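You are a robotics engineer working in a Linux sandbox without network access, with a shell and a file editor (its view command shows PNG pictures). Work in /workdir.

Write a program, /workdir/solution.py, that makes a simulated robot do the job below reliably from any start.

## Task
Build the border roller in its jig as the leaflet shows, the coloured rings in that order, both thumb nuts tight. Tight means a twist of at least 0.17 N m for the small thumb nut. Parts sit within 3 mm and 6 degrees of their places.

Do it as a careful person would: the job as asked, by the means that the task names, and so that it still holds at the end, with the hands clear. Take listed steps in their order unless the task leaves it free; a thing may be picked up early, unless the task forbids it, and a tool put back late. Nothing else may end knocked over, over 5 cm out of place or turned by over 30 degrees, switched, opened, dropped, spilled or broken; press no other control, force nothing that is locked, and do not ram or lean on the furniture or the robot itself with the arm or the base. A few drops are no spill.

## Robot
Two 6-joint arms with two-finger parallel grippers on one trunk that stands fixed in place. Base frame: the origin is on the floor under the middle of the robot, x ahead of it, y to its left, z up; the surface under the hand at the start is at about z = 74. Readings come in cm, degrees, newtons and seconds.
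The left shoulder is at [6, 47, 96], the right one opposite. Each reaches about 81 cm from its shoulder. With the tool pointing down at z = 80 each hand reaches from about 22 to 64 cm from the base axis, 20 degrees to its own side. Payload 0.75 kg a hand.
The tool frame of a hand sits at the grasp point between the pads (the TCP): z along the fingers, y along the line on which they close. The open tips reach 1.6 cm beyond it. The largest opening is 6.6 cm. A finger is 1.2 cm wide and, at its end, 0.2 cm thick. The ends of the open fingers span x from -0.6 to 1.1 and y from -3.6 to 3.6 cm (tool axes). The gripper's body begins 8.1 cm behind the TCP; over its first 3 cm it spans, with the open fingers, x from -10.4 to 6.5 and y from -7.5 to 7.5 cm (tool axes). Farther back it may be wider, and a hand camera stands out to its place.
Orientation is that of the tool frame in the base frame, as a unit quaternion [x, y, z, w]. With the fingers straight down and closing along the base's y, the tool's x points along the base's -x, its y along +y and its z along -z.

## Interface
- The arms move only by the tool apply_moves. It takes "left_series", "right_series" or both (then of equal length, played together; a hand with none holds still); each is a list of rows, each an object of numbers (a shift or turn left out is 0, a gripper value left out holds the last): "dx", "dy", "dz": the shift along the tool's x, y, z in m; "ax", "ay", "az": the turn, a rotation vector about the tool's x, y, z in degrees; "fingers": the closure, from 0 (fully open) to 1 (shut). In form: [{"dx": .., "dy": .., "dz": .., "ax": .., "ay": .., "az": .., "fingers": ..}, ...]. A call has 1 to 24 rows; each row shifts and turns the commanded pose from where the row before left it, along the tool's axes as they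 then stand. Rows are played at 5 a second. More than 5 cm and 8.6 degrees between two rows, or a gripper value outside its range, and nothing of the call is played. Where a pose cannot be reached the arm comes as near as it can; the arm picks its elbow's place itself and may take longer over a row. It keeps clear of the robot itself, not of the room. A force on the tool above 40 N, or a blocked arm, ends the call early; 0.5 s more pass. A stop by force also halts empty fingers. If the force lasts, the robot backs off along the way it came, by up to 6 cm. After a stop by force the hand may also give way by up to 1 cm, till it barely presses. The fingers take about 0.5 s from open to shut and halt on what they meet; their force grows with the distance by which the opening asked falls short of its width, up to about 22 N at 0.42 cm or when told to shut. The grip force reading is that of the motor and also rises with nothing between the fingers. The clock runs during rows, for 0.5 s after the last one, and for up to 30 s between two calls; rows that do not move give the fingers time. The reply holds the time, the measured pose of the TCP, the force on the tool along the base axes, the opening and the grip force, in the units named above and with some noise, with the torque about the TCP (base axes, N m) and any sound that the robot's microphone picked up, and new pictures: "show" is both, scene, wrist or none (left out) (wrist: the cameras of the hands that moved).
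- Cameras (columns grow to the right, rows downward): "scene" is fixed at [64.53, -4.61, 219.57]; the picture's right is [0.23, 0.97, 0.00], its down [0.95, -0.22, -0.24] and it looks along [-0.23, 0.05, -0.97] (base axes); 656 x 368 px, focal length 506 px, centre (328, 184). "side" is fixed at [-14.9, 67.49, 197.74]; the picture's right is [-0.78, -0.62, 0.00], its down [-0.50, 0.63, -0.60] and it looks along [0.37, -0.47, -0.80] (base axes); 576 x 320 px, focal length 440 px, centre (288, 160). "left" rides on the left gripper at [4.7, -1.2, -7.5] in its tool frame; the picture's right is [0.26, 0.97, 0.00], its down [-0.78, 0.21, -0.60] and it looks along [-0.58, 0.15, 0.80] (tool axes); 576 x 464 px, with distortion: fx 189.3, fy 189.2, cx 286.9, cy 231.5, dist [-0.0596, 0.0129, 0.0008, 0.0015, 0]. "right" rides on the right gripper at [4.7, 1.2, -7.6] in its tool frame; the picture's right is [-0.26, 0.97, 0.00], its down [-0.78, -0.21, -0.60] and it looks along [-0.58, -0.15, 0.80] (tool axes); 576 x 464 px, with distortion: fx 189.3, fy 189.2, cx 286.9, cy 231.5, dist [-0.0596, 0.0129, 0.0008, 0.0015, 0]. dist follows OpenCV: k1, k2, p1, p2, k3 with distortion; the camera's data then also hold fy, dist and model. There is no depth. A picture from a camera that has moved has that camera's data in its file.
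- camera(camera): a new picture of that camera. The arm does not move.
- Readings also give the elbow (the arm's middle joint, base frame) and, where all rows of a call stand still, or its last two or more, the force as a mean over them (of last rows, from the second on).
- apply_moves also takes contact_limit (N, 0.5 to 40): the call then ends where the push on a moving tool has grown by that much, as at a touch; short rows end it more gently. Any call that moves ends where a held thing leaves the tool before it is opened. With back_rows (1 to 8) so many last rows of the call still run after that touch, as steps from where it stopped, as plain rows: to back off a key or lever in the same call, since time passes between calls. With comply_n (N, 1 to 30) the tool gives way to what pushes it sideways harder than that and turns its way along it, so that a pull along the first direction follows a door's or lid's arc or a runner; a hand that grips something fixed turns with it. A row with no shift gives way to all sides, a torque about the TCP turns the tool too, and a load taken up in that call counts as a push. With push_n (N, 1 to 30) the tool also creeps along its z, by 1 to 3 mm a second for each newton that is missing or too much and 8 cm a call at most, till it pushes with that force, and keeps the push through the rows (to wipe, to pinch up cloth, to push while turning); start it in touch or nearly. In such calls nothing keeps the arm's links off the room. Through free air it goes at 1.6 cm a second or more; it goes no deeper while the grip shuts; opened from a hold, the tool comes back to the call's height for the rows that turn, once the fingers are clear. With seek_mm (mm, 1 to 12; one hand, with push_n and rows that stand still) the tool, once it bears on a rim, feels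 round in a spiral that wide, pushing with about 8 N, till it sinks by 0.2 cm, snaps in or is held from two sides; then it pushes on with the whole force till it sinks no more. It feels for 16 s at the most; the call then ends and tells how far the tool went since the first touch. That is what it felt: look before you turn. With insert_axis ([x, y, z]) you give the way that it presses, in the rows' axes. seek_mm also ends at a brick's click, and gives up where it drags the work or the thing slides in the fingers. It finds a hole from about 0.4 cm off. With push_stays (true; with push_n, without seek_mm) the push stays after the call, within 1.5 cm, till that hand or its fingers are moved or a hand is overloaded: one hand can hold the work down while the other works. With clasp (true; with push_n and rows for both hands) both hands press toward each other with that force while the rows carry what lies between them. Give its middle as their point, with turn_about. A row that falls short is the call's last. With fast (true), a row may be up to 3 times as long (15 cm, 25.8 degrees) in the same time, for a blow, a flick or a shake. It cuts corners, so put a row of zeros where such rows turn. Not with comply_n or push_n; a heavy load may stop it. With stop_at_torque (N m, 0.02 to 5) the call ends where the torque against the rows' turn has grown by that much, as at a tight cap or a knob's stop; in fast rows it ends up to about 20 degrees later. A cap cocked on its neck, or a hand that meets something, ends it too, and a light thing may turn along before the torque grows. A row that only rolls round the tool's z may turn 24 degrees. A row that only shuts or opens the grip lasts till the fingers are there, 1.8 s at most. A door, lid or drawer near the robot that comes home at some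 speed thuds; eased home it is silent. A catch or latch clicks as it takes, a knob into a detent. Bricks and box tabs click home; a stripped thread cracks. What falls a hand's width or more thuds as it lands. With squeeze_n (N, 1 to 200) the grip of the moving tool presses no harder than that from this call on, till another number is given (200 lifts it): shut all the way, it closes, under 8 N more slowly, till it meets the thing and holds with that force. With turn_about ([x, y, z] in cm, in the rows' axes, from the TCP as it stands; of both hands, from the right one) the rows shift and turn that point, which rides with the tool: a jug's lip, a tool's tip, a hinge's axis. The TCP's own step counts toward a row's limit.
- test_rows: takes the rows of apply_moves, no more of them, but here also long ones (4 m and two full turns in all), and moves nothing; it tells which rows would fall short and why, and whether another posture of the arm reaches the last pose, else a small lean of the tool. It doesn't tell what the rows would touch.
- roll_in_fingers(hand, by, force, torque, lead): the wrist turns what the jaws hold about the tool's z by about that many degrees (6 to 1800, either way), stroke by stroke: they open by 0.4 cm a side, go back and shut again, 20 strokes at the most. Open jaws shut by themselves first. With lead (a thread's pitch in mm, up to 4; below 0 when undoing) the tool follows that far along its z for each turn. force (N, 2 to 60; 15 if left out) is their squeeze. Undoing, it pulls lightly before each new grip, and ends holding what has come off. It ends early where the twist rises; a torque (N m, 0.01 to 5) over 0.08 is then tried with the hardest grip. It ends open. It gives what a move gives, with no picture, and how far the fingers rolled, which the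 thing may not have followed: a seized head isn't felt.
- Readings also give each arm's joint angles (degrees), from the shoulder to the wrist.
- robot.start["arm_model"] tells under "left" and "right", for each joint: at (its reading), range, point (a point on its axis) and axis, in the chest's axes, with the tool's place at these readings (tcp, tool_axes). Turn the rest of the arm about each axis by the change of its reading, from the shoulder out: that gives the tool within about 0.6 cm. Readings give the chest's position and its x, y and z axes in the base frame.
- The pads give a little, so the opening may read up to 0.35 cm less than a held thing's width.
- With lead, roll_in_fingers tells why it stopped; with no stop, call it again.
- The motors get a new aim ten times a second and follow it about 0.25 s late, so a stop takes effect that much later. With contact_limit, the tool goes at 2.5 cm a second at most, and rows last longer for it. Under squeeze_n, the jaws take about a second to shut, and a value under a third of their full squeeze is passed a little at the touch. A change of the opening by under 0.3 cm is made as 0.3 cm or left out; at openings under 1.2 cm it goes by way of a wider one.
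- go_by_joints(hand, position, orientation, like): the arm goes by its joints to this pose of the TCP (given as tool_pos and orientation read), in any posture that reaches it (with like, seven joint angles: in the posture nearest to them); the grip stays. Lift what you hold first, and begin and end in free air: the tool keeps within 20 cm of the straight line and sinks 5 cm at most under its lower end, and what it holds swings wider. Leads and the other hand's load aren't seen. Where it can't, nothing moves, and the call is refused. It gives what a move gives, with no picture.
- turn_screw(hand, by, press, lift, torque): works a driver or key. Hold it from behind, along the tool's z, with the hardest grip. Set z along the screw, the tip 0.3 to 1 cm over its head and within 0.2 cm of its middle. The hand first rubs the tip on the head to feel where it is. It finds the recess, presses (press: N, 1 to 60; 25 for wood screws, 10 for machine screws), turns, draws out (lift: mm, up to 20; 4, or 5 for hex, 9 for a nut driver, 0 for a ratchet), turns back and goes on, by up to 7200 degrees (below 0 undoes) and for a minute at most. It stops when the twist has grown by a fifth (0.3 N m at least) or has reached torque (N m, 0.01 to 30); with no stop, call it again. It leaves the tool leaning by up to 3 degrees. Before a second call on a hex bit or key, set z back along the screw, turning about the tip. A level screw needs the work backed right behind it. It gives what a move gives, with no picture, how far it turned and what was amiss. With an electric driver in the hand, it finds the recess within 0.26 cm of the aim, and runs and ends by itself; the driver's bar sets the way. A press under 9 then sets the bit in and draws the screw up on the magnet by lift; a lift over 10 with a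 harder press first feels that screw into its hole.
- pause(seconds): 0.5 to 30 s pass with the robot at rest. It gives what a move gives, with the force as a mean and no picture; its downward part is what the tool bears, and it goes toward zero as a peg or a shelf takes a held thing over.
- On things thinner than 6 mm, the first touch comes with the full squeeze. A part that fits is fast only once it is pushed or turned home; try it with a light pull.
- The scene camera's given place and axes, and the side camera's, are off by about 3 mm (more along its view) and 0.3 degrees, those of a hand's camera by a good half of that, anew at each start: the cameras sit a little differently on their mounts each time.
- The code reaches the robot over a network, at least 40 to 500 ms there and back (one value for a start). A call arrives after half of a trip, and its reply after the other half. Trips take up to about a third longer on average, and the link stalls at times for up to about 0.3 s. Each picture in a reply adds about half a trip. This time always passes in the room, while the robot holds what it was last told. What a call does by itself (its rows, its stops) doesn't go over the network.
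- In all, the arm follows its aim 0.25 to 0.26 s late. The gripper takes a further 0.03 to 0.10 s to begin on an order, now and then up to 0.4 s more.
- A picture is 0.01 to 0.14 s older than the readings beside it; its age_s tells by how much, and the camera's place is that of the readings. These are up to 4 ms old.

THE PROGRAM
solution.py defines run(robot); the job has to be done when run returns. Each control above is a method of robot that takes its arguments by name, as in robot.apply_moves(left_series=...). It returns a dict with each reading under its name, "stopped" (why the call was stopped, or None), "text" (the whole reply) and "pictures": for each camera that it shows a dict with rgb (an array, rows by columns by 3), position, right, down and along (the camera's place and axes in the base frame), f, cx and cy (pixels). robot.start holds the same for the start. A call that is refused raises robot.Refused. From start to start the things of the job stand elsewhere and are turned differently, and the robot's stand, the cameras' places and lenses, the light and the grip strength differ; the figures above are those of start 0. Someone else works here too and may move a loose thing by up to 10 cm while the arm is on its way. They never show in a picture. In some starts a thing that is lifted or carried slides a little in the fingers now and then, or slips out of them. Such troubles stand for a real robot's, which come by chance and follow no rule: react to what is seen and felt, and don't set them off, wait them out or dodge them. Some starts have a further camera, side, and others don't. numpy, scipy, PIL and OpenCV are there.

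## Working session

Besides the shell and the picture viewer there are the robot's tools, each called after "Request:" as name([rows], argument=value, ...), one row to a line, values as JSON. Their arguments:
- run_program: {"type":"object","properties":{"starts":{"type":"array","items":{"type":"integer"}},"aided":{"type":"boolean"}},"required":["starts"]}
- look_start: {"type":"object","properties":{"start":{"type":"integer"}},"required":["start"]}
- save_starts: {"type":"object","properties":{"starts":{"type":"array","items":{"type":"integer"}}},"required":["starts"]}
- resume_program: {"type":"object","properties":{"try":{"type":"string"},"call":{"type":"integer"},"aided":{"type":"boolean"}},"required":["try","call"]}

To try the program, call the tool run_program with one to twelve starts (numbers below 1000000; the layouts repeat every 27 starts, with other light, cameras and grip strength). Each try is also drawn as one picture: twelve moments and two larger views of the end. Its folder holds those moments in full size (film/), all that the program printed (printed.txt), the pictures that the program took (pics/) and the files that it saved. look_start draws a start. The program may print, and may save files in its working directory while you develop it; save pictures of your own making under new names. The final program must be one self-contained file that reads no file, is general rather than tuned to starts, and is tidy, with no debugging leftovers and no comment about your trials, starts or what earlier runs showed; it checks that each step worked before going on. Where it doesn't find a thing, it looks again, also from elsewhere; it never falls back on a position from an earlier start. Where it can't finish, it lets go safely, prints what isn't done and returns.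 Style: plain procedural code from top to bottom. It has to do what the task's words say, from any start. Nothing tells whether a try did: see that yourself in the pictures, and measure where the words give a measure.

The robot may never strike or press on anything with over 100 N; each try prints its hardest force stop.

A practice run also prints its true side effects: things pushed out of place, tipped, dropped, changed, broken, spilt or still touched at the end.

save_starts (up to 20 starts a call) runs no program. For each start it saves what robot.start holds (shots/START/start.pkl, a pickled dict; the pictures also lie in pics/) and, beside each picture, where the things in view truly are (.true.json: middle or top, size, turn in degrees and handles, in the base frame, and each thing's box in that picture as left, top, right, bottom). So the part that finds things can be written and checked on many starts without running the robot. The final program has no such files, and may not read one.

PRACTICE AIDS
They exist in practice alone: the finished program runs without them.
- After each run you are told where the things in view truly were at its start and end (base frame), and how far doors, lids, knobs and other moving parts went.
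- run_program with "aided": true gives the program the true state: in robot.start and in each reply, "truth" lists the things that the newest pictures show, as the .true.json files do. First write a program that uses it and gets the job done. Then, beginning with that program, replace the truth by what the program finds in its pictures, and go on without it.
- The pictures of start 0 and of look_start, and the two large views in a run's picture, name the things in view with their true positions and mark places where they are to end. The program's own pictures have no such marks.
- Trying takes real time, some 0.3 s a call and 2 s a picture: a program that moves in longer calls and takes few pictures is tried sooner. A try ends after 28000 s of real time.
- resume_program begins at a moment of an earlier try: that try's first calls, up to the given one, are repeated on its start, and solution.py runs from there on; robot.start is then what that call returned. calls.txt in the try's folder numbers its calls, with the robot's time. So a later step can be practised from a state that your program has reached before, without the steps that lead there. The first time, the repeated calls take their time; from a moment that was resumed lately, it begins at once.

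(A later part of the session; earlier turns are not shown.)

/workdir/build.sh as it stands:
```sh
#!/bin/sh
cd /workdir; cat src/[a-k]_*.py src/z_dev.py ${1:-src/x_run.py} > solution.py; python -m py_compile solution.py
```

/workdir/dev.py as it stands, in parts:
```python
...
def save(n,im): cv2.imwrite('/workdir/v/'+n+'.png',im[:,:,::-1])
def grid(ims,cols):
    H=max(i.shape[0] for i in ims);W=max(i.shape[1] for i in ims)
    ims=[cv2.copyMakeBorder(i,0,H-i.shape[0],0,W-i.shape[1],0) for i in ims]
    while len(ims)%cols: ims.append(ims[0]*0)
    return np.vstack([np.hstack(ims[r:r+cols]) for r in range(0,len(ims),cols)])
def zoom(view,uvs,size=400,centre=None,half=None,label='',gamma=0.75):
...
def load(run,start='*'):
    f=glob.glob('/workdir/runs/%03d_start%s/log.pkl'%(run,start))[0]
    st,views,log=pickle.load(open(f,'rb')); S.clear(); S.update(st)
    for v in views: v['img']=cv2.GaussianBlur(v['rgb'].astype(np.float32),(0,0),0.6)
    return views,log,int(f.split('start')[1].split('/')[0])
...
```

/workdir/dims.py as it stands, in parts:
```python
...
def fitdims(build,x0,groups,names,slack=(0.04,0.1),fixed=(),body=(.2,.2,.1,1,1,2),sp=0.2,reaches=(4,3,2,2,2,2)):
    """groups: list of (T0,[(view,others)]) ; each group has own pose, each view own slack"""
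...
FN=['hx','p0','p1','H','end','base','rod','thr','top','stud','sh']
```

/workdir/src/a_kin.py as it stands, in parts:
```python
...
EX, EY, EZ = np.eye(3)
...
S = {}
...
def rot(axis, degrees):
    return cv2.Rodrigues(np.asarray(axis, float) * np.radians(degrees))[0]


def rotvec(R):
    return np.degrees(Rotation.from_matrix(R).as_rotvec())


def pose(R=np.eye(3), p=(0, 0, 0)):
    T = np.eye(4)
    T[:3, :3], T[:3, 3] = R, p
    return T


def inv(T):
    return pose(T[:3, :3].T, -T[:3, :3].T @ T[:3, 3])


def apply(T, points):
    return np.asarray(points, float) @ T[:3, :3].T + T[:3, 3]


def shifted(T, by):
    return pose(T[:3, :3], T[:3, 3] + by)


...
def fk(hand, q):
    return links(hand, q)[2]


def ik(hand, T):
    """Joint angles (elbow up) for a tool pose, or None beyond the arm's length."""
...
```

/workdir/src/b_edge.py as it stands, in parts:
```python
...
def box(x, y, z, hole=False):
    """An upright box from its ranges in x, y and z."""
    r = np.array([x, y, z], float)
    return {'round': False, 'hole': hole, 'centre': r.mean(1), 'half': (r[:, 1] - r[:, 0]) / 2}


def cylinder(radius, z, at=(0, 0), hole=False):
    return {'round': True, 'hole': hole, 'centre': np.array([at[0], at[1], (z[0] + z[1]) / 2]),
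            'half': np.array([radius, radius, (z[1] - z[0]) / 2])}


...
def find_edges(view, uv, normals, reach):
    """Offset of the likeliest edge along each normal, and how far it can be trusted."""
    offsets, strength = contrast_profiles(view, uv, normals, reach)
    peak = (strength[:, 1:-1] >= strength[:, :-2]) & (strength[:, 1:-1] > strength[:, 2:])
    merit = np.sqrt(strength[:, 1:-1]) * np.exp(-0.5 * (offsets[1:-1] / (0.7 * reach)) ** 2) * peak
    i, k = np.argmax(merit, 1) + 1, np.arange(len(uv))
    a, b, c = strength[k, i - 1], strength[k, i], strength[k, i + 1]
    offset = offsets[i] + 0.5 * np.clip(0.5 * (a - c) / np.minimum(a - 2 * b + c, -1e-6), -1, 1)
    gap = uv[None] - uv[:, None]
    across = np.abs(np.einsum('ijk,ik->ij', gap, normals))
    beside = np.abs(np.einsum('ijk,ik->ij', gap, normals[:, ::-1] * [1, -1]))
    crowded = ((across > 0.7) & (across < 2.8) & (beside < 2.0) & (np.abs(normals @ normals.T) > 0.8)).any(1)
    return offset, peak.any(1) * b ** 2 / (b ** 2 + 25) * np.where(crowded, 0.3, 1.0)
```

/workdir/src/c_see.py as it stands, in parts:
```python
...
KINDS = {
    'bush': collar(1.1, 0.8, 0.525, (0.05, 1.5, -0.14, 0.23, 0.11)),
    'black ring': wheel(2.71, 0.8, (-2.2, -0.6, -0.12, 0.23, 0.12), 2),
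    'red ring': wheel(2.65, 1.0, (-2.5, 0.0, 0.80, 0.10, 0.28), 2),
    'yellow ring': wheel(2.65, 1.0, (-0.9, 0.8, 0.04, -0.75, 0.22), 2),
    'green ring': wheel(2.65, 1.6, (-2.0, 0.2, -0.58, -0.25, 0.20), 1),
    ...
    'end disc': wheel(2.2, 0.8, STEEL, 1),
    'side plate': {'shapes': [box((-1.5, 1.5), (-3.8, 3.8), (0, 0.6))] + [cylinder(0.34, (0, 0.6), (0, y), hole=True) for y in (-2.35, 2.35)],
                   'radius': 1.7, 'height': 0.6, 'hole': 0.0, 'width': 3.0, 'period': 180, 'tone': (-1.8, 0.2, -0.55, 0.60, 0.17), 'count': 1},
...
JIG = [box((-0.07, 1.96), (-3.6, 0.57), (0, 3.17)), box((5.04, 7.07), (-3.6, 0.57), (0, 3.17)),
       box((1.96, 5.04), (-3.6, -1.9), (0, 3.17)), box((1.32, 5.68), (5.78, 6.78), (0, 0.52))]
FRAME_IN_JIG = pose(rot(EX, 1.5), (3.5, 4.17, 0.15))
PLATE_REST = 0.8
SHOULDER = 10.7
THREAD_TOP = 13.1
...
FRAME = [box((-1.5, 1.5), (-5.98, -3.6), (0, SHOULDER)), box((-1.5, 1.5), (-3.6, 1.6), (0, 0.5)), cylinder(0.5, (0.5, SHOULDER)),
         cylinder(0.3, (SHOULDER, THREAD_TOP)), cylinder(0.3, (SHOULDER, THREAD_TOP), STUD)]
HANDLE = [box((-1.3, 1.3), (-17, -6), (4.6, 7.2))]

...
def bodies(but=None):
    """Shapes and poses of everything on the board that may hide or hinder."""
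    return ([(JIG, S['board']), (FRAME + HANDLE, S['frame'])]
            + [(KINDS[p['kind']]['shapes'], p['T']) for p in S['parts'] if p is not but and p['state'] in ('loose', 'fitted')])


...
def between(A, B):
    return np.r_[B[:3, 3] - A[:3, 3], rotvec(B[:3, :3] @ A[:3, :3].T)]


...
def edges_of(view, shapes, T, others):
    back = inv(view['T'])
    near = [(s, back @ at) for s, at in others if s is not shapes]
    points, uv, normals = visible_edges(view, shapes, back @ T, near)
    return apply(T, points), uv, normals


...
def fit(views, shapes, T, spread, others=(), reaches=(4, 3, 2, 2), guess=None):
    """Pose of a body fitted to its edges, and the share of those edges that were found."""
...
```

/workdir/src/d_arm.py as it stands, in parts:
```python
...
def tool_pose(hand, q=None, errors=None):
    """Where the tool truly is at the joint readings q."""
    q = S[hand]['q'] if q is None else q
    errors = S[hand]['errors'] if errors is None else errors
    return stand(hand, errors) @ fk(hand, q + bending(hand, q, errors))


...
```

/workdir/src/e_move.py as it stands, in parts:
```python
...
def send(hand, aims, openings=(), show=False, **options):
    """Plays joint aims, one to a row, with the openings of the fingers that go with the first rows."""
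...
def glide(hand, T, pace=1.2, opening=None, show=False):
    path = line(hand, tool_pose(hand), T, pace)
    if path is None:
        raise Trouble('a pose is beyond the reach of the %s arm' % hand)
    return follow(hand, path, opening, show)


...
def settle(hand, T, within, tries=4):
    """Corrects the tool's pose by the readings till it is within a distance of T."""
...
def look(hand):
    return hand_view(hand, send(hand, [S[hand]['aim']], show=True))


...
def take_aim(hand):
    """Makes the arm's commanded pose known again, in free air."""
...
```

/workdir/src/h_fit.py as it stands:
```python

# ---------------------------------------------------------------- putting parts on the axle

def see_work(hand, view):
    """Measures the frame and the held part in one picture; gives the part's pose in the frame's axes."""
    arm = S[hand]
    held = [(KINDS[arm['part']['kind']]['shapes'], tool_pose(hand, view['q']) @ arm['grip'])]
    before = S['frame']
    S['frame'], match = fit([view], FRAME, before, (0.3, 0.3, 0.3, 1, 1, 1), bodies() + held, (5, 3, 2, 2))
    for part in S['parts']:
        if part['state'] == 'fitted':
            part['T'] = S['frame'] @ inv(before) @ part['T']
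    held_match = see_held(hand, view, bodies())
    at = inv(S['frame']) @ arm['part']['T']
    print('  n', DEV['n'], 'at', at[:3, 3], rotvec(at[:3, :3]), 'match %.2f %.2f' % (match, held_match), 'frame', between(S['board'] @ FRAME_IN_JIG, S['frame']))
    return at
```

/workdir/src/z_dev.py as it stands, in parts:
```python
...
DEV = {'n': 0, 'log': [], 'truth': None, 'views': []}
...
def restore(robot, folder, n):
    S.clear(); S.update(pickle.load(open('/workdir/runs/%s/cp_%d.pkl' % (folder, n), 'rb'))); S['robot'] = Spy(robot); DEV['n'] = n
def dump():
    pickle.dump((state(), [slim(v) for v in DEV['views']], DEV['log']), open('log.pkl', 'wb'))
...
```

Request:
resume_program(try="010_start15", call=21)

```text
start 15: the program ran to its end; ended at 147 s after 25 calls; force stops 0; side effects: none; picture: runs/012_start15/film.png
truly, at the start (base frame, cm): white bush middle [27.8, 0.7, 75.3], turned 5.0 degrees; square core middle [50.4, 4.2, 79.1], turned 175.0 degrees; black bar ring middle [37.2, 16.6, 75.3], turned 36.0 degrees; red dot ring middle [50.4, -14.2, 75.4], turned -11.0 degrees; yellow diamond ring middle [28.6, 18.0, 75.4], turned -99.0 degrees; green leaf ring middle [32.2, -39.3, 75.7], turned 112.0 degrees; yellow diamond ring middle [49.9, 18.5, 75.4], turned 7.0 degrees; red dot ring middle [37.9, 4.1, 75.4], turned 84.0 degrees; black bar ring middle [33.3, -21.1, 75.3], turned 86.0 degrees; end disc middle [58.2, -37.9, 75.0], turned -167.0 degrees; white bush middle [52.1, -22.3, 75.3], turned 76.0 degrees; blue side plate middle [50.5, -31.5, 76.0], turned -90.0 degrees; small thumb nut middle [58.9, -18.4, 74.7], turned 7.0 degrees; small thumb nut middle [44.1, -25.8, 75.6], turned -143.0 degrees; blue roller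 frame middle [44.5, -9.6, 81.4], turned -90.0 degrees; roller work board middle [41.0, -6.0, 76.0], turned -90.0 degrees
truly, at the end (base frame, cm): white bush middle [27.8, 0.7, 75.3], turned 5.0 degrees; square core middle [50.4, 4.2, 79.1], turned 175.0 degrees; black bar ring middle [37.2, 16.6, 75.3], turned 36.0 degrees; red dot ring middle [50.4, -14.2, 75.4], turned -11.0 degrees; yellow diamond ring middle [28.6, 18.0, 75.4], turned -99.0 degrees; green leaf ring middle [32.2, -39.3, 75.7], turned 112.0 degrees; yellow diamond ring middle [49.9, 18.5, 75.4], turned 7.0 degrees; red dot ring middle [37.9, 4.1, 75.4], turned 84.0 degrees; black bar ring middle [33.3, -21.1, 75.3], turned 86.0 degrees; end disc middle [58.2, -37.9, 75.0], turned -167.0 degrees; white bush middle [52.1, -22.3, 75.3], turned 76.0 degrees; blue side plate middle [50.5, -31.5, 76.0], turned -90.0 degrees; small thumb nut middle [58.9, -18.4, 74.7], turned 7.0 degrees; small thumb nut middle [44.1, -25.8, 75.6], turned -143.0 degrees; blue roller frame middle [44.5, -9.6, 81.4], turned -90.0 degrees; roller work board middle [41.0, -6.0, 76.0], turned -90.0 degrees
skip frame
skip frame
skip frame
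tight plate
tight plate
```

```bash
cd /workdir; cat > t16.py <<'EOF'
exec(open('dims.py').read())
V,log,_=load(12); F=S['board']@FRAME_IN_JIG
VV=[v for v in V if v.get('tag')=='frame']
x0=[1.5,-6.0,-3.6,10.7,1.6,.6,.5,.3,13.0,-4.8,10.7]
# jig + board as reference for each view's own pose
for v in VV:
    T,m=fit([v],JIG,S['board'],(.1,.1,.1,.1,.1,.1),[(FRAME+HANDLE,F)]); v['T']=S['board']@inv(T)@v['T']
L=[(v,[(JIG,S['board']),(HANDLE,F)]) for v in VV]
x,out,Ts=fitdims(frame,x0,[(F,L)],FN,(0.04,0.12),reaches=(4,3,3,2,2,2,2,2,2,2))
print(between(F,Ts[0]),(inv(S['board'])@Ts[0])[:3,3])
save('a',grid([zoom(v,uv,480,label=v['n']) for v,uv in [out[i] for i in (0,3,6,8,11,13)]],3))
EOF
python t16.py
```

```text
{'hx': (1.476, 0.002), 'p0': (-5.996, 0.007), 'p1': (-3.541, 0.005), 'H': (10.733, 0.015), 'end': (1.527, 0.006), 'base': (0.482, 0.009), 'rod': (0.494, 0.001), 'thr': (0.276, 0.002), 'top': (13.014, 0.017), 'stud': (-4.746, 0.007), 'sh': (10.725, 0.017)} match 0.674
[ 0.02  0.02  0.07 -0.11  0.14 -0.13] [3.52 4.19 0.22]
```

View /workdir/v/a.png

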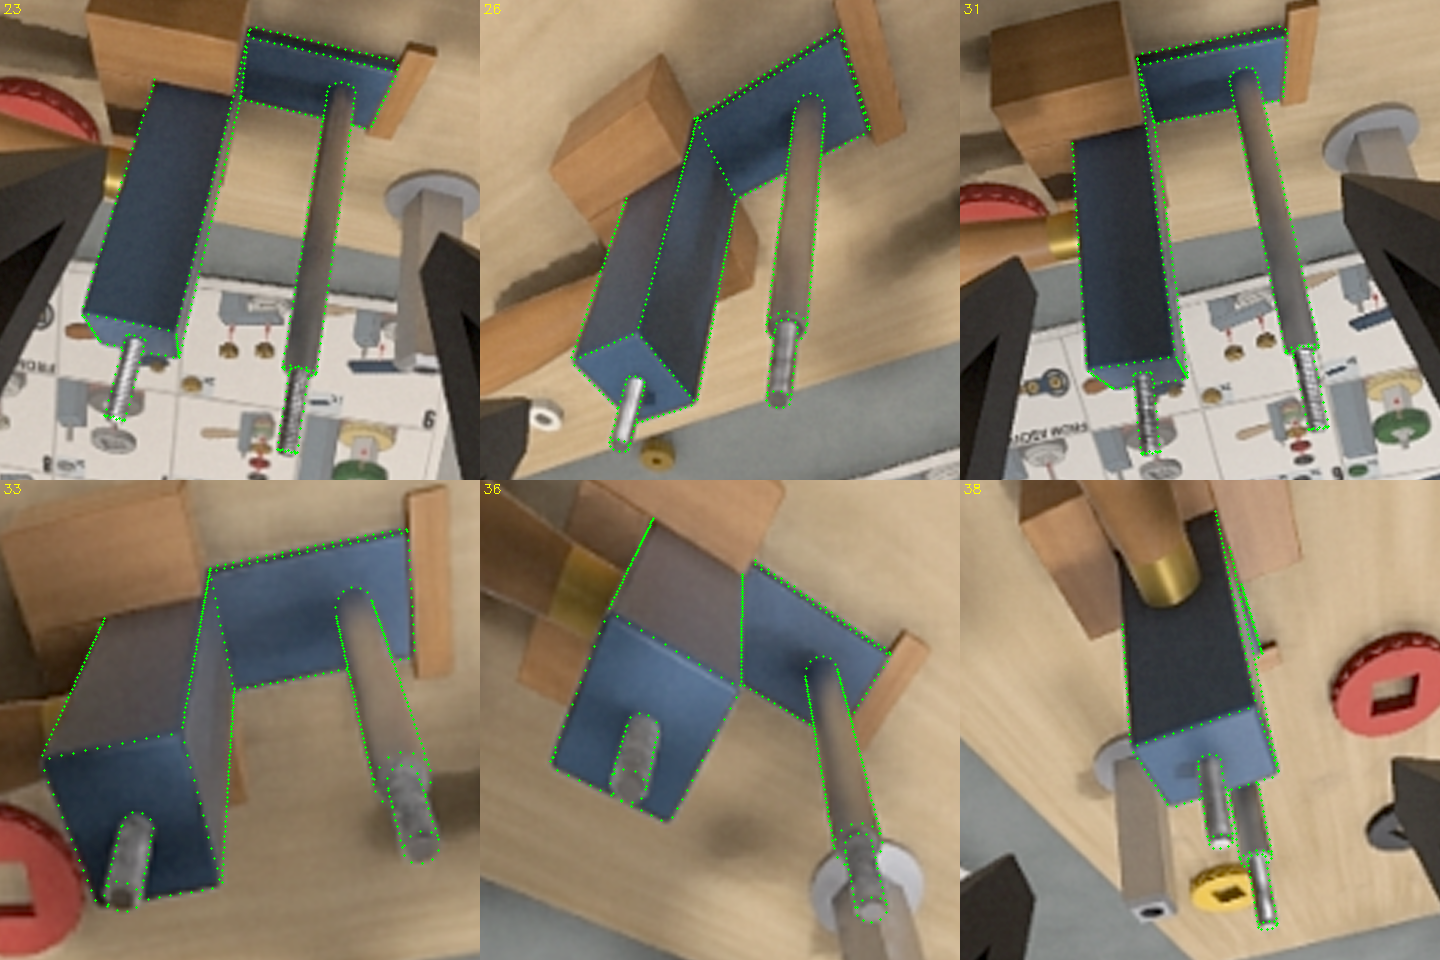

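```bash
cd /workdir; python - <<'EOF'
s=open('src/c_see.py').read()
a=s.index("SHOULDER = "); b=s.index("HANDLE = ")
s=s[:a]+"""BASE = 0.58
SHOULDER = 10.8
THREAD_TOP = 13.1
STUD = (0, -4.75)
FRAME = [box((-1.49, 1.49), (-5.99, -3.52), (0, SHOULDER)), box((-1.49, 1.49), (-3.52, 1.5), (0, BASE)), cylinder(0.495, (BASE, SHOULDER)),
         cylinder(0.28, (SHOULDER, THREAD_TOP)), cylinder(0.28, (SHOULDER, THREAD_TOP), STUD)]
"""+s[b:]
s=s.replace("pose(rot(EX, 1.5), (3.5, 4.17, 0.15))","pose(rot(EX, 1.4), (3.5, 4.19, 0.15))")
open('src/c_see.py','w').write(s)
s=open('src/b_edge.py').read()
s=s.replace("np.where(crowded, 0.3, 1.0)","np.where(crowded, 0.08, 1.0)")
open('src/b_edge.py','w').write(s)
EOF
cat > t17.py <<'EOF'
exec(open('dims.py').read())
V,log,_=load(12); F=S['board']@FRAME_IN_JIG
for g in (1.0,2.2):
    for v in V: v['img']=cv2.GaussianBlur(((v['rgb']/255.)**g*255*(1.3 if g>1 else 1)).astype(np.float32),(0,0),0.6)
    VV=[v for v in V if v.get('tag')=='frame']
    L=[(v,[(JIG,S['board']),(HANDLE,F)]) for v in VV]
    x,out,Ts=fitdims(frame,[1.5,-6.0,-3.5,10.8,1.5,.6,.5,.3,13.1,-4.75,10.8],[(F,L)],FN,(0.06,0.15),fixed=[3],reaches=(4,3,3,2,2,2,2,2))
    P=[p for p in S['parts'] if p['kind']=='side plate'][0]['T']
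    plate=lambda x:[box((-x[0],x[0]),(-x[1],x[1]),(0,x[2])),cylinder(x[3],(0,x[2]),(0,x[4]),True),cylinder(x[5],(0,x[2]),(0,x[6]),True)]
    x,out2,Ts=fitdims(plate,[1.5,3.8,.6,.35,2.35,.35,-2.35],[(P,[(v,[]) for v in V if v.get('tag')=='plate'])],['w','l','h','r1','y1','r2','y2'],(0.04,0.12),fixed=[2]); print(rotvec(Ts[0][:3,:3]))
save('a',grid([zoom(v,uv,380,label=v['n']) for v,uv in out2],4))
V,log,_=load(11); F=S['board']@FRAME_IN_JIG
for g in (1.0,2.2):
  for v in V:
    if v['n']>28:
        v['img']=cv2.GaussianBlur(((v['rgb']/255.)**g*255*(1.3 if g>1 else 1)).astype(np.float32),(0,0),0.6)
        o=[(JIG,S['board']),(HANDLE,F),([cylinder(1.25,(-.15,.95))],tool_pose('left',v['q'])@S['left']['grip'])]
        T,m=fit([v],FRAME,F,(.3,.3,.3,1,1,1),o,(5,3,2,2,2))
        print(g,v['n'],apply(inv(F)@T,[0,0,10.8]),rotvec((inv(F)@T)[:3,:3]),round(m,2))
EOF
python t17.py | sed 's/, 0\.0[0-9]*)/)/g'
```

```text
{'hx': (1.48), 'p0': (-6.001), 'p1': (-3.546), 'H': (10.8), 'end': (1.53), 'base': (0.501), 'rod': (0.495), 'thr': (0.278), 'top': (13.085), 'stud': (-4.747), 'sh': (10.772)} match 0.655
{'w': (1.498), 'l': (3.794), 'h': (0.6), 'r1': (0.349), 'y1': (2.363), 'r2': (0.353), 'y2': (-2.363)} match 0.839
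[-0.2   0.07 -0.09]
{'hx': (1.486), 'p0': (-5.989), 'p1': (-3.526), 'H': (10.8), 'end': (1.539), 'base': (0.54), 'rod': (0.499), 'thr': (0.281), 'top': (13.064), 'stud': (-4.74), 'sh': (10.764)} match 0.604
{'w': (1.501), 'l': (3.795), 'h': (0.6), 'r1': (0.368), 'y1': (2.356), 'r2': (0.366), 'y2': (-2.358)} match 0.713
[-0.2   0.11 -0.12]
1.0 29 [-0.02  0.02 10.82] [-0.04  0.01 -0.39] 0.52
1.0 34 [ 0.03 -0.01 10.82] [ 0.02  0.14 -0.34] 0.53
1.0 37 [ 0.01 -0.   10.81] [ 0.1   0.14 -0.43] 0.52
1.0 43 [ 0.02  0.03 10.81] [-0.1   0.06 -0.02] 0.5
1.0 49 [ 0.06 -0.04 10.8 ] [ 0.22  0.29 -0.21] 0.5
2.2 29 [-0.04  0.04 10.88] [ 0.09 -0.17 -0.11] 0.41
2.2 34 [ 0.02 -0.01 10.88] [ 0.34  0.13 -0.21] 0.4
2.2 37 [ 0.    0.   10.86] [ 0.36  0.06 -0.22] 0.42
2.2 43 [-0.01  0.06 10.85] [-0.01 -0.1   0.06] 0.38
2.2 49 [-0.02  0.03 10.86] [ 0.16 -0.02  0.14] 0.39
```

View /workdir/v/a.png

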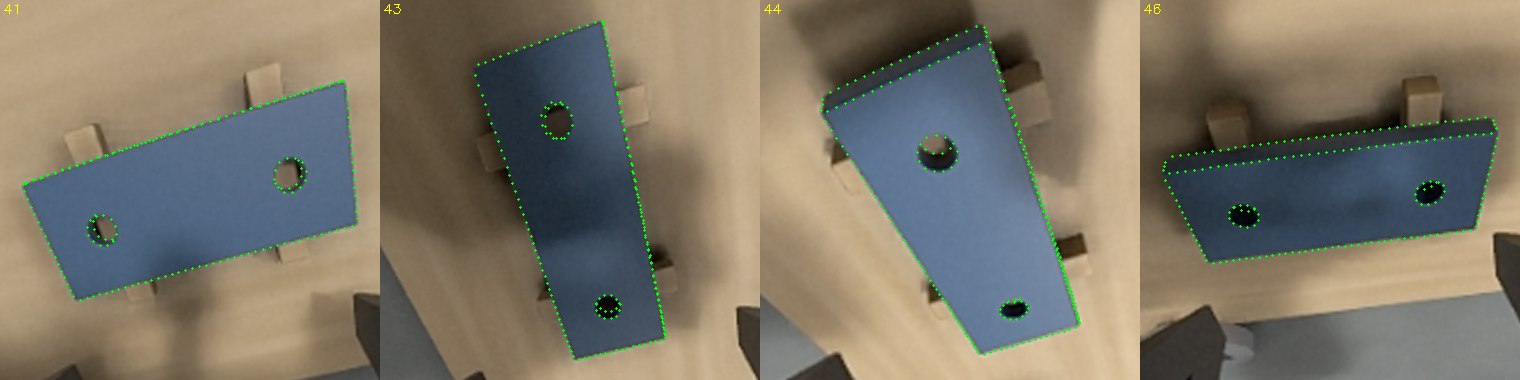

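```bash
cd /workdir; sed -i 's/cylinder(0.34, (0, 0.6), (0, y), hole=True) for y in (-2.35, 2.35)/cylinder(0.355, (0, 0.6), (0, y), hole=True) for y in (-2.37, 2.37)/' src/c_see.py
python - <<'EOF'
s=open('/workdir/src/h_fit.py').read()
s=s.replace("(0.3, 0.3, 0.3, 1, 1, 1), bodies() + held","(0.12, 0.12, 0.08, 1, 1, 0.6), bodies() + held")
s=s[:s.index("    print('  n'")]+"""    DEV['at'] = 'n%d at %s tilt %s m %.2f %.2f top %s' % (DEV['n'], at[:3, 3], at[:2, 2] * 57.3, match, held_match, apply(inv(S['board'] @ FRAME_IN_JIG) @ S['frame'], [0, 0, SHOULDER]) - [0, 0, SHOULDER])
    return at
"""
open('/workdir/src/h_fit.py','w').write(s)
EOF
cat > src/x_run.py <<'EOF'
def run(robot):
    restore(robot, '011_start6', 49)
    try:
        hand = 'left'; arm = S[hand]; S['frame'] = S['board'] @ FRAME_IN_JIG
        arm['grip'] = arm['grip']
        at0 = see_work(hand, look(hand)); R = rot(EZ, np.degrees(np.arctan2(at0[1, 0], at0[0, 0])))
        at = lambda x, y, z: S['frame'] @ pose(R, (x, y, z)) @ inv(arm['grip'])
        def see(tag):
            a = see_work(hand, look(hand)); print(tag, DEV['at'], 'F', DEV['last'].get('left_mean force')); return a
        def hover(x, y):
            arm['touching'] = False
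            glide(hand, shifted(tool_pose(hand), (SHOULDER + 0.5 - (inv(S['frame']) @ tool_pose(hand) @ arm['grip'])[2, 3]) * EZ), 0.5)
            if arm['unsure']: take_aim(hand)
            see_work(hand, look(hand))
            settle(hand, at(x, y, SHOULDER + 0.4), 0.07, 3)
            return see('hover')
        def down(depth):
            arm['touching'] = True
            glide(hand, shifted(tool_pose(hand), -depth * S['frame'][:3, 2]), 0.2)
            return see('  down')
        def spiral(radius):
            C = fk(hand, arm['aim'])
            aims = [ik(hand, shifted(C, radius * min(k / 12, (23 - k) / 6, 1) * np.array([np.cos(k * 1.05), np.sin(k * 1.05), 0]))) for k in range(24)]
            send(hand, aims)
            return see('  spiral')
        def seek():
            axis = tool_pose(hand)[:3, :3].T @ -EZ
            r = send(hand, [arm['aim']] * 3, push_n=3, seek_mm=4, insert_axis=axis.tolist())
            print('  ', r['stopped'], [l for l in r['text'].split('\n') if not l.startswith(('left_', 'right_', 'chest', 'left j'))])
            arm['unsure'] = True
            return see('  seek')
        for x, y, how in ((0, 0, 's'), (0.1, 0, 's'), (0, 0.12, 's'), (-0.1, -0.1, 's'), (0.1, -0.1, 's'), (0.12, 0.1, 'k')):
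            hover(x, y)
            a = down(1.2)
            if a[2, 3] > SHOULDER - 0.35:
                a = spiral(0.4) if how == 's' else seek()
    finally:
        dump()
EOF
./build.sh
```

```text
(no output)
```

Request:
resume_program(try="011_start6", call=49)

```text
start 6: the program ran to its end; ended at 204 s after 56 calls; force stops 0; side effects: br bush1 is still touched; br bush1 does not stay where it was left; picture: runs/013_start6/film.png
truly, at the start (base frame, cm): white bush middle [33.8, 5.0, 75.3], turned -169.0 degrees; square core middle [57.6, 11.3, 79.1], turned -177.0 degrees; black bar ring middle [46.8, 34.2, 75.3], turned -174.0 degrees; red dot ring middle [48.4, -20.5, 75.4], turned -13.0 degrees; yellow diamond ring middle [30.7, 21.4, 75.4], turned 145.0 degrees; green leaf ring middle [35.1, -38.7, 75.7], turned 67.0 degrees; yellow diamond ring middle [57.4, 23.2, 75.4], turned -62.0 degrees; red dot ring middle [44.5, 12.5, 75.4], turned -25.0 degrees; black bar ring middle [34.2, -14.0, 75.3], turned 143.0 degrees; end disc middle [44.2, -34.3, 75.3], turned 133.0 degrees; white bush middle [34.2, -1.9, 75.3], turned -163.0 degrees; blue side plate middle [55.5, -26.5, 76.0], turned -90.0 degrees; small thumb nut middle [59.0, -14.1, 75.6], turned 48.0 degrees; small thumb nut middle [55.9, -19.2, 75.6], turned 88.0 degrees; blue roller frame middle [49.5, -4.6, 81.4], turned -90.0 degrees; roller work board middle [46.0, -1.0, 76.0], turned -90.0 degrees
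truly, at the end (base frame, cm): white bush middle [33.9, 4.9, 75.3], turned -170.0 degrees; square core middle [57.7, 11.2, 79.1], turned -177.0 degrees; black bar ring middle [46.9, 34.1, 75.3], turned -174.0 degrees; red dot ring middle [48.5, -20.6, 75.4], turned -13.0 degrees; yellow diamond ring middle [30.8, 21.3, 75.4], turned 145.0 degrees; green leaf ring middle [35.2, -38.8, 75.7], turned 67.0 degrees; yellow diamond ring middle [57.5, 23.1, 75.4], turned -62.0 degrees; red dot ring middle [44.6, 12.4, 75.4], turned -25.0 degrees; black bar ring middle [34.3, -14.1, 75.3], turned 143.0 degrees; end disc middle [44.3, -34.4, 75.3], turned 133.0 degrees; white bush middle [49.7, 3.1, 85.1], turned -179.0 degrees; blue side plate middle [55.6, -26.6, 76.0], turned -90.0 degrees; small thumb nut middle [59.1, -14.2, 75.6], turned 48.0 degrees; small thumb nut middle [56.0, -19.3, 75.6], turned 88.0 degrees; blue roller frame middle [49.5, -4.5, 81.5], turned -91.0 degrees; roller work board middle [46.1, -1.1, 76.0], turned -90.0 degrees
hover n56 at [ 0.03 -0.06 11.18] tilt [-0.76 -0.46] m 0.50 0.68 top [ 0.07 -0.04 -0.  ] F [2.68, -2.71, -2.76]
  down n58 at [ 0.16 -0.23 10.85] tilt [-1.66 -1.34] m 0.54 0.68 top [ 0.25  0.13 -0.07] F [-1.41, 2.75, 9.68]
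  spiral n60 at [ 0.15 -0.2  10.87] tilt [-1.4  -1.59] m 0.50 0.65 top [ 0.41  0.18 -0.14] F [-3.65, 4.73, 9.28]
hover n66 at [ 0.14  0.   11.23] tilt [0.28 0.89] m 0.48 0.65 top [ 0.22  0.04 -0.07] F [4.58, -4.8, -2.49]
  down n68 at [ 0.2  -0.08 10.89] tilt [-0.29 -0.34] m 0.52 0.68 top [ 0.41  0.15 -0.13] F [-1.97, 2.82, 12.46]
  spiral n70 at [ 0.23 -0.17 10.88] tilt [ 0.35 -0.47] m 0.55 0.70 top [ 0.37  0.17 -0.12] F [-5.21, 5.74, 9.65]
hover n75 at [ 0.03  0.18 11.33] tilt [-0.27 -0.08] m 0.74 0.71 top [ 0.24  0.11 -0.11] F [2.98, -3.26, -2.58]
  down n77 at [ 0.22  0.03 10.88] tilt [-0.94 -0.35] m 0.50 0.69 top [ 0.31  0.2  -0.13] F [-1.54, 1.75, 8.24]
  spiral n79 at [ 0.2   0.02 10.92] tilt [-0.95 -0.59] m 0.49 0.71 top [ 0.39  0.16 -0.17] F [-2.6, 2.56, 8.75]
hover n85 at [ 0.08 -0.18 11.24] tilt [ 0.58 -0.17] m 0.52 0.73 top [ 0.32  0.15 -0.15] F [0.14, 0.27, -3.75]
  down n87 at [ 0.28 -0.24 10.98] tilt [ 0.71 -0.81] m 0.72 0.72 top [ 0.37  0.2  -0.26] F [-2.74, 3.83, 12.54]
  spiral n89 at [ 0.46 -0.39 10.93] tilt [ 1.65 -1.84] m 0.61 0.71 top [ 0.21  0.33 -0.23] F [-3.5, 3.91, 9.01]
hover n95 at [ 0.25 -0.32 11.28] tilt [0.41 0.06] m 0.51 0.75 top [ 0.07  0.32 -0.23] F [6.9, -6.92, -1.71]
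  down n97 at [ 0.16 -0.13  9.95] tilt [-0.27  0.78] m 0.52 0.70 top [ 0.19  0.2  -0.15] F [0.41, -0.71, 2.21]
hover n103 at [ 0.13  0.08 11.01] tilt [ 0.6 -0.4] m 0.52 0.70 top [ 0.09  0.33 -0.18] F [-4.36, 4.12, 0.68]
  down n105 at [ 0.1  -0.15  9.86] tilt [1.32 1.19] m 0.62 0.67 top [ 0.04  0.36 -0.16] F [1.31, -2.23, 2.88]
```

```bash
cd /workdir; cat > t18.py <<'EOF'
exec(open('dims.py').read())
V,log,_=load(13); F=S['board']@FRAME_IN_JIG; ims=[]; G=S['left']['grip']
for v in V:
    tool=tool_pose('left',v['q']); B=tool@G
    o=[(JIG,S['board']),(HANDLE,F),(KINDS['bush']['shapes'],B)]
    J,mj=fit([v],JIG,S['board'],(.3,.3,.3,.5,.5,.5),[(FRAME+HANDLE,F)],(5,3,2,2))
    T,m=fit([v],FRAME,J@FRAME_IN_JIG,(.2,.2,.1,1,1,1),o,(5,3,2,2,2))
    B2,mb=fit([v],KINDS['bush']['shapes'],B,(.15,.15,.15,2,2,2),[(FRAME,T)])
    print(v['n'],'jig',apply(inv(S['board'])@J,[3.5,4.2,0])-[3.5,4.2,0],'fr',apply(inv(F)@T,[0,0,10.8]),rotvec((inv(J@FRAME_IN_JIG)@T)[:3,:3]),round(m,2),'grip',(inv(tool)@B2)[:3,3],'at',(inv(T)@B2)[:3,3])
    if v['n'] in (56,58,89,95,97,103): ims.append(zoom(v,[edges_of(v,FRAME,T,o)[1],edges_of(v,KINDS['bush']['shapes'],B2,[(FRAME,T)])[1]],520,np.array([280,140.]),100,v['n']))
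save('a',grid(ims,3))
EOF
python t18.py
```

```text
50 jig [0.01 0.02 0.05] fr [ 0.05 -0.01 10.83] [ 0.3   0.5  -0.05] 0.5 grip [0.88 0.   1.84] at [-0.1  -0.05 11.05]
52 jig [-0.02  0.03  0.05] fr [ 0.02  0.02 10.79] [ 0.14  0.35 -0.02] 0.5 grip [0.9  0.   1.81] at [-0.09 -0.06 11.32]
56 jig [-0.01  0.01  0.06] fr [ 0.04 -0.01 10.82] [ 0.18  0.56 -0.1 ] 0.5 grip [0.86 0.01 1.86] at [ 0.04 -0.07 11.15]
58 jig [-0.01 -0.02  0.01] fr [ 0.32  0.07 10.66] [-0.71  1.35 -1.18] 0.5 grip [ 0.9  -0.03  1.82] at [ 0.05 -0.15 10.94]
60 jig [ 0.02 -0.    0.01] fr [ 0.56 -0.14 10.76] [ 0.85  2.82 -1.21] 0.35 grip [0.9  0.   1.85] at [-0.03  0.12 10.78]
62 jig [-0.01  0.    0.04] fr [ 0.24  0.11 10.7 ] [-0.61  0.55 -1.65] 0.5 grip [ 0.88 -0.01  1.86] at [ 0.2  -0.17 11.06]
66 jig [0.01 0.01 0.08] fr [ 0.16  0.11 10.79] [-0.41  0.5  -1.25] 0.52 grip [0.85 0.01 1.76] at [ 0.15 -0.03 11.21]
68 jig [-0.01  0.01  0.03] fr [ 0.38  0.17 10.68] [-1.03  1.82 -1.19] 0.53 grip [ 0.91 -0.03  1.77] at [ 0.2  -0.09 10.9 ]
70 jig [ 0.03 -0.03  0.02] fr [ 0.45  0.11 10.86] [-0.54  2.47 -1.04] 0.48 grip [ 0.87 -0.03  1.81] at [ 0.15 -0.1  10.7 ]
72 jig [ 0.01 -0.02  0.06] fr [ 0.42 -0.08 10.87] [ 0.59  1.63 -2.08] 0.38 grip [ 0.88 -0.    1.78] at [ 0.04  0.07 10.91]
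75 jig [ 0.03 -0.02  0.06] fr [ 0.24  0.11 10.71] [-0.77  0.63 -1.8 ] 0.51 grip [ 0.87 -0.01  1.8 ] at [ 0.02  0.18 11.31]
77 jig [0.03 0.   0.05] fr [ 0.34  0.16 10.79] [-0.71  1.17 -2.09] 0.54 grip [0.91 0.03 1.78] at [ 0.17  0.08 10.77]
79 jig [ 0.04 -0.01  0.04] fr [ 0.49 -0.15 10.66] [ 0.88  1.49 -2.26] 0.39 grip [ 0.87 -0.    1.79] at [ 0.08  0.32 10.88]
81 jig [ 0.01 -0.03  0.04] fr [ 0.39  0.11 10.8 ] [-0.62  1.27 -2.55] 0.54 grip [0.88 0.01 1.78] at [ 0.15  0.03 11.03]
85 jig [ 0.03 -0.    0.06] fr [ 0.3   0.17 10.88] [-0.34  1.25 -2.27] 0.53 grip [0.86 0.04 1.84] at [ 0.09 -0.19 11.01]
87 jig [ 0.08 -0.05  0.03] fr [ 0.55 -0.12 10.71] [ 0.39  1.6  -2.06] 0.39 grip [0.88 0.02 1.79] at [ 0.05  0.09 10.84]
89 jig [ 0.11 -0.11  0.03] fr [ 0.59 -0.3  10.84] [ 1.36  2.11 -1.83] 0.4 grip [0.89 0.01 1.78] at [ 0.03  0.23 10.7 ]
91 jig [ 0.11 -0.11  0.06] fr [ 0.37  0.04 10.72] [-0.78  0.81 -2.08] 0.49 grip [0.89 0.01 1.8 ] at [ 0.18 -0.17 11.1 ]
95 jig [ 0.09 -0.09  0.04] fr [ 0.32  0.07 10.72] [-0.88  0.36 -1.97] 0.55 grip [0.89 0.02 1.86] at [-0.03 -0.07 11.14]
97 jig [ 0.1  -0.09  0.04] fr [ 0.3   0.09 10.66] [-1.1   0.19 -1.77] 0.56 grip [0.89 0.02 1.83] at [ 0.04 -0.03  9.95]
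99 jig [ 0.09 -0.09  0.09] fr [ 0.32  0.08 10.76] [-1.01  0.43 -1.91] 0.56 grip [ 0.88 -0.01  1.79] at [ 0.02  0.07 11.28]
103 jig [ 0.1  -0.1   0.04] fr [ 0.32  0.11 10.69] [-1.11  0.43 -1.77] 0.57 grip [ 0.9  -0.02  1.77] at [-0.13  0.3  10.95]
105 jig [ 0.1  -0.08  0.04] fr [ 0.3   0.09 10.72] [-0.97  0.32 -1.44] 0.56 grip [ 0.89 -0.03  1.8 ] at [-0.14  0.08  9.78]
```

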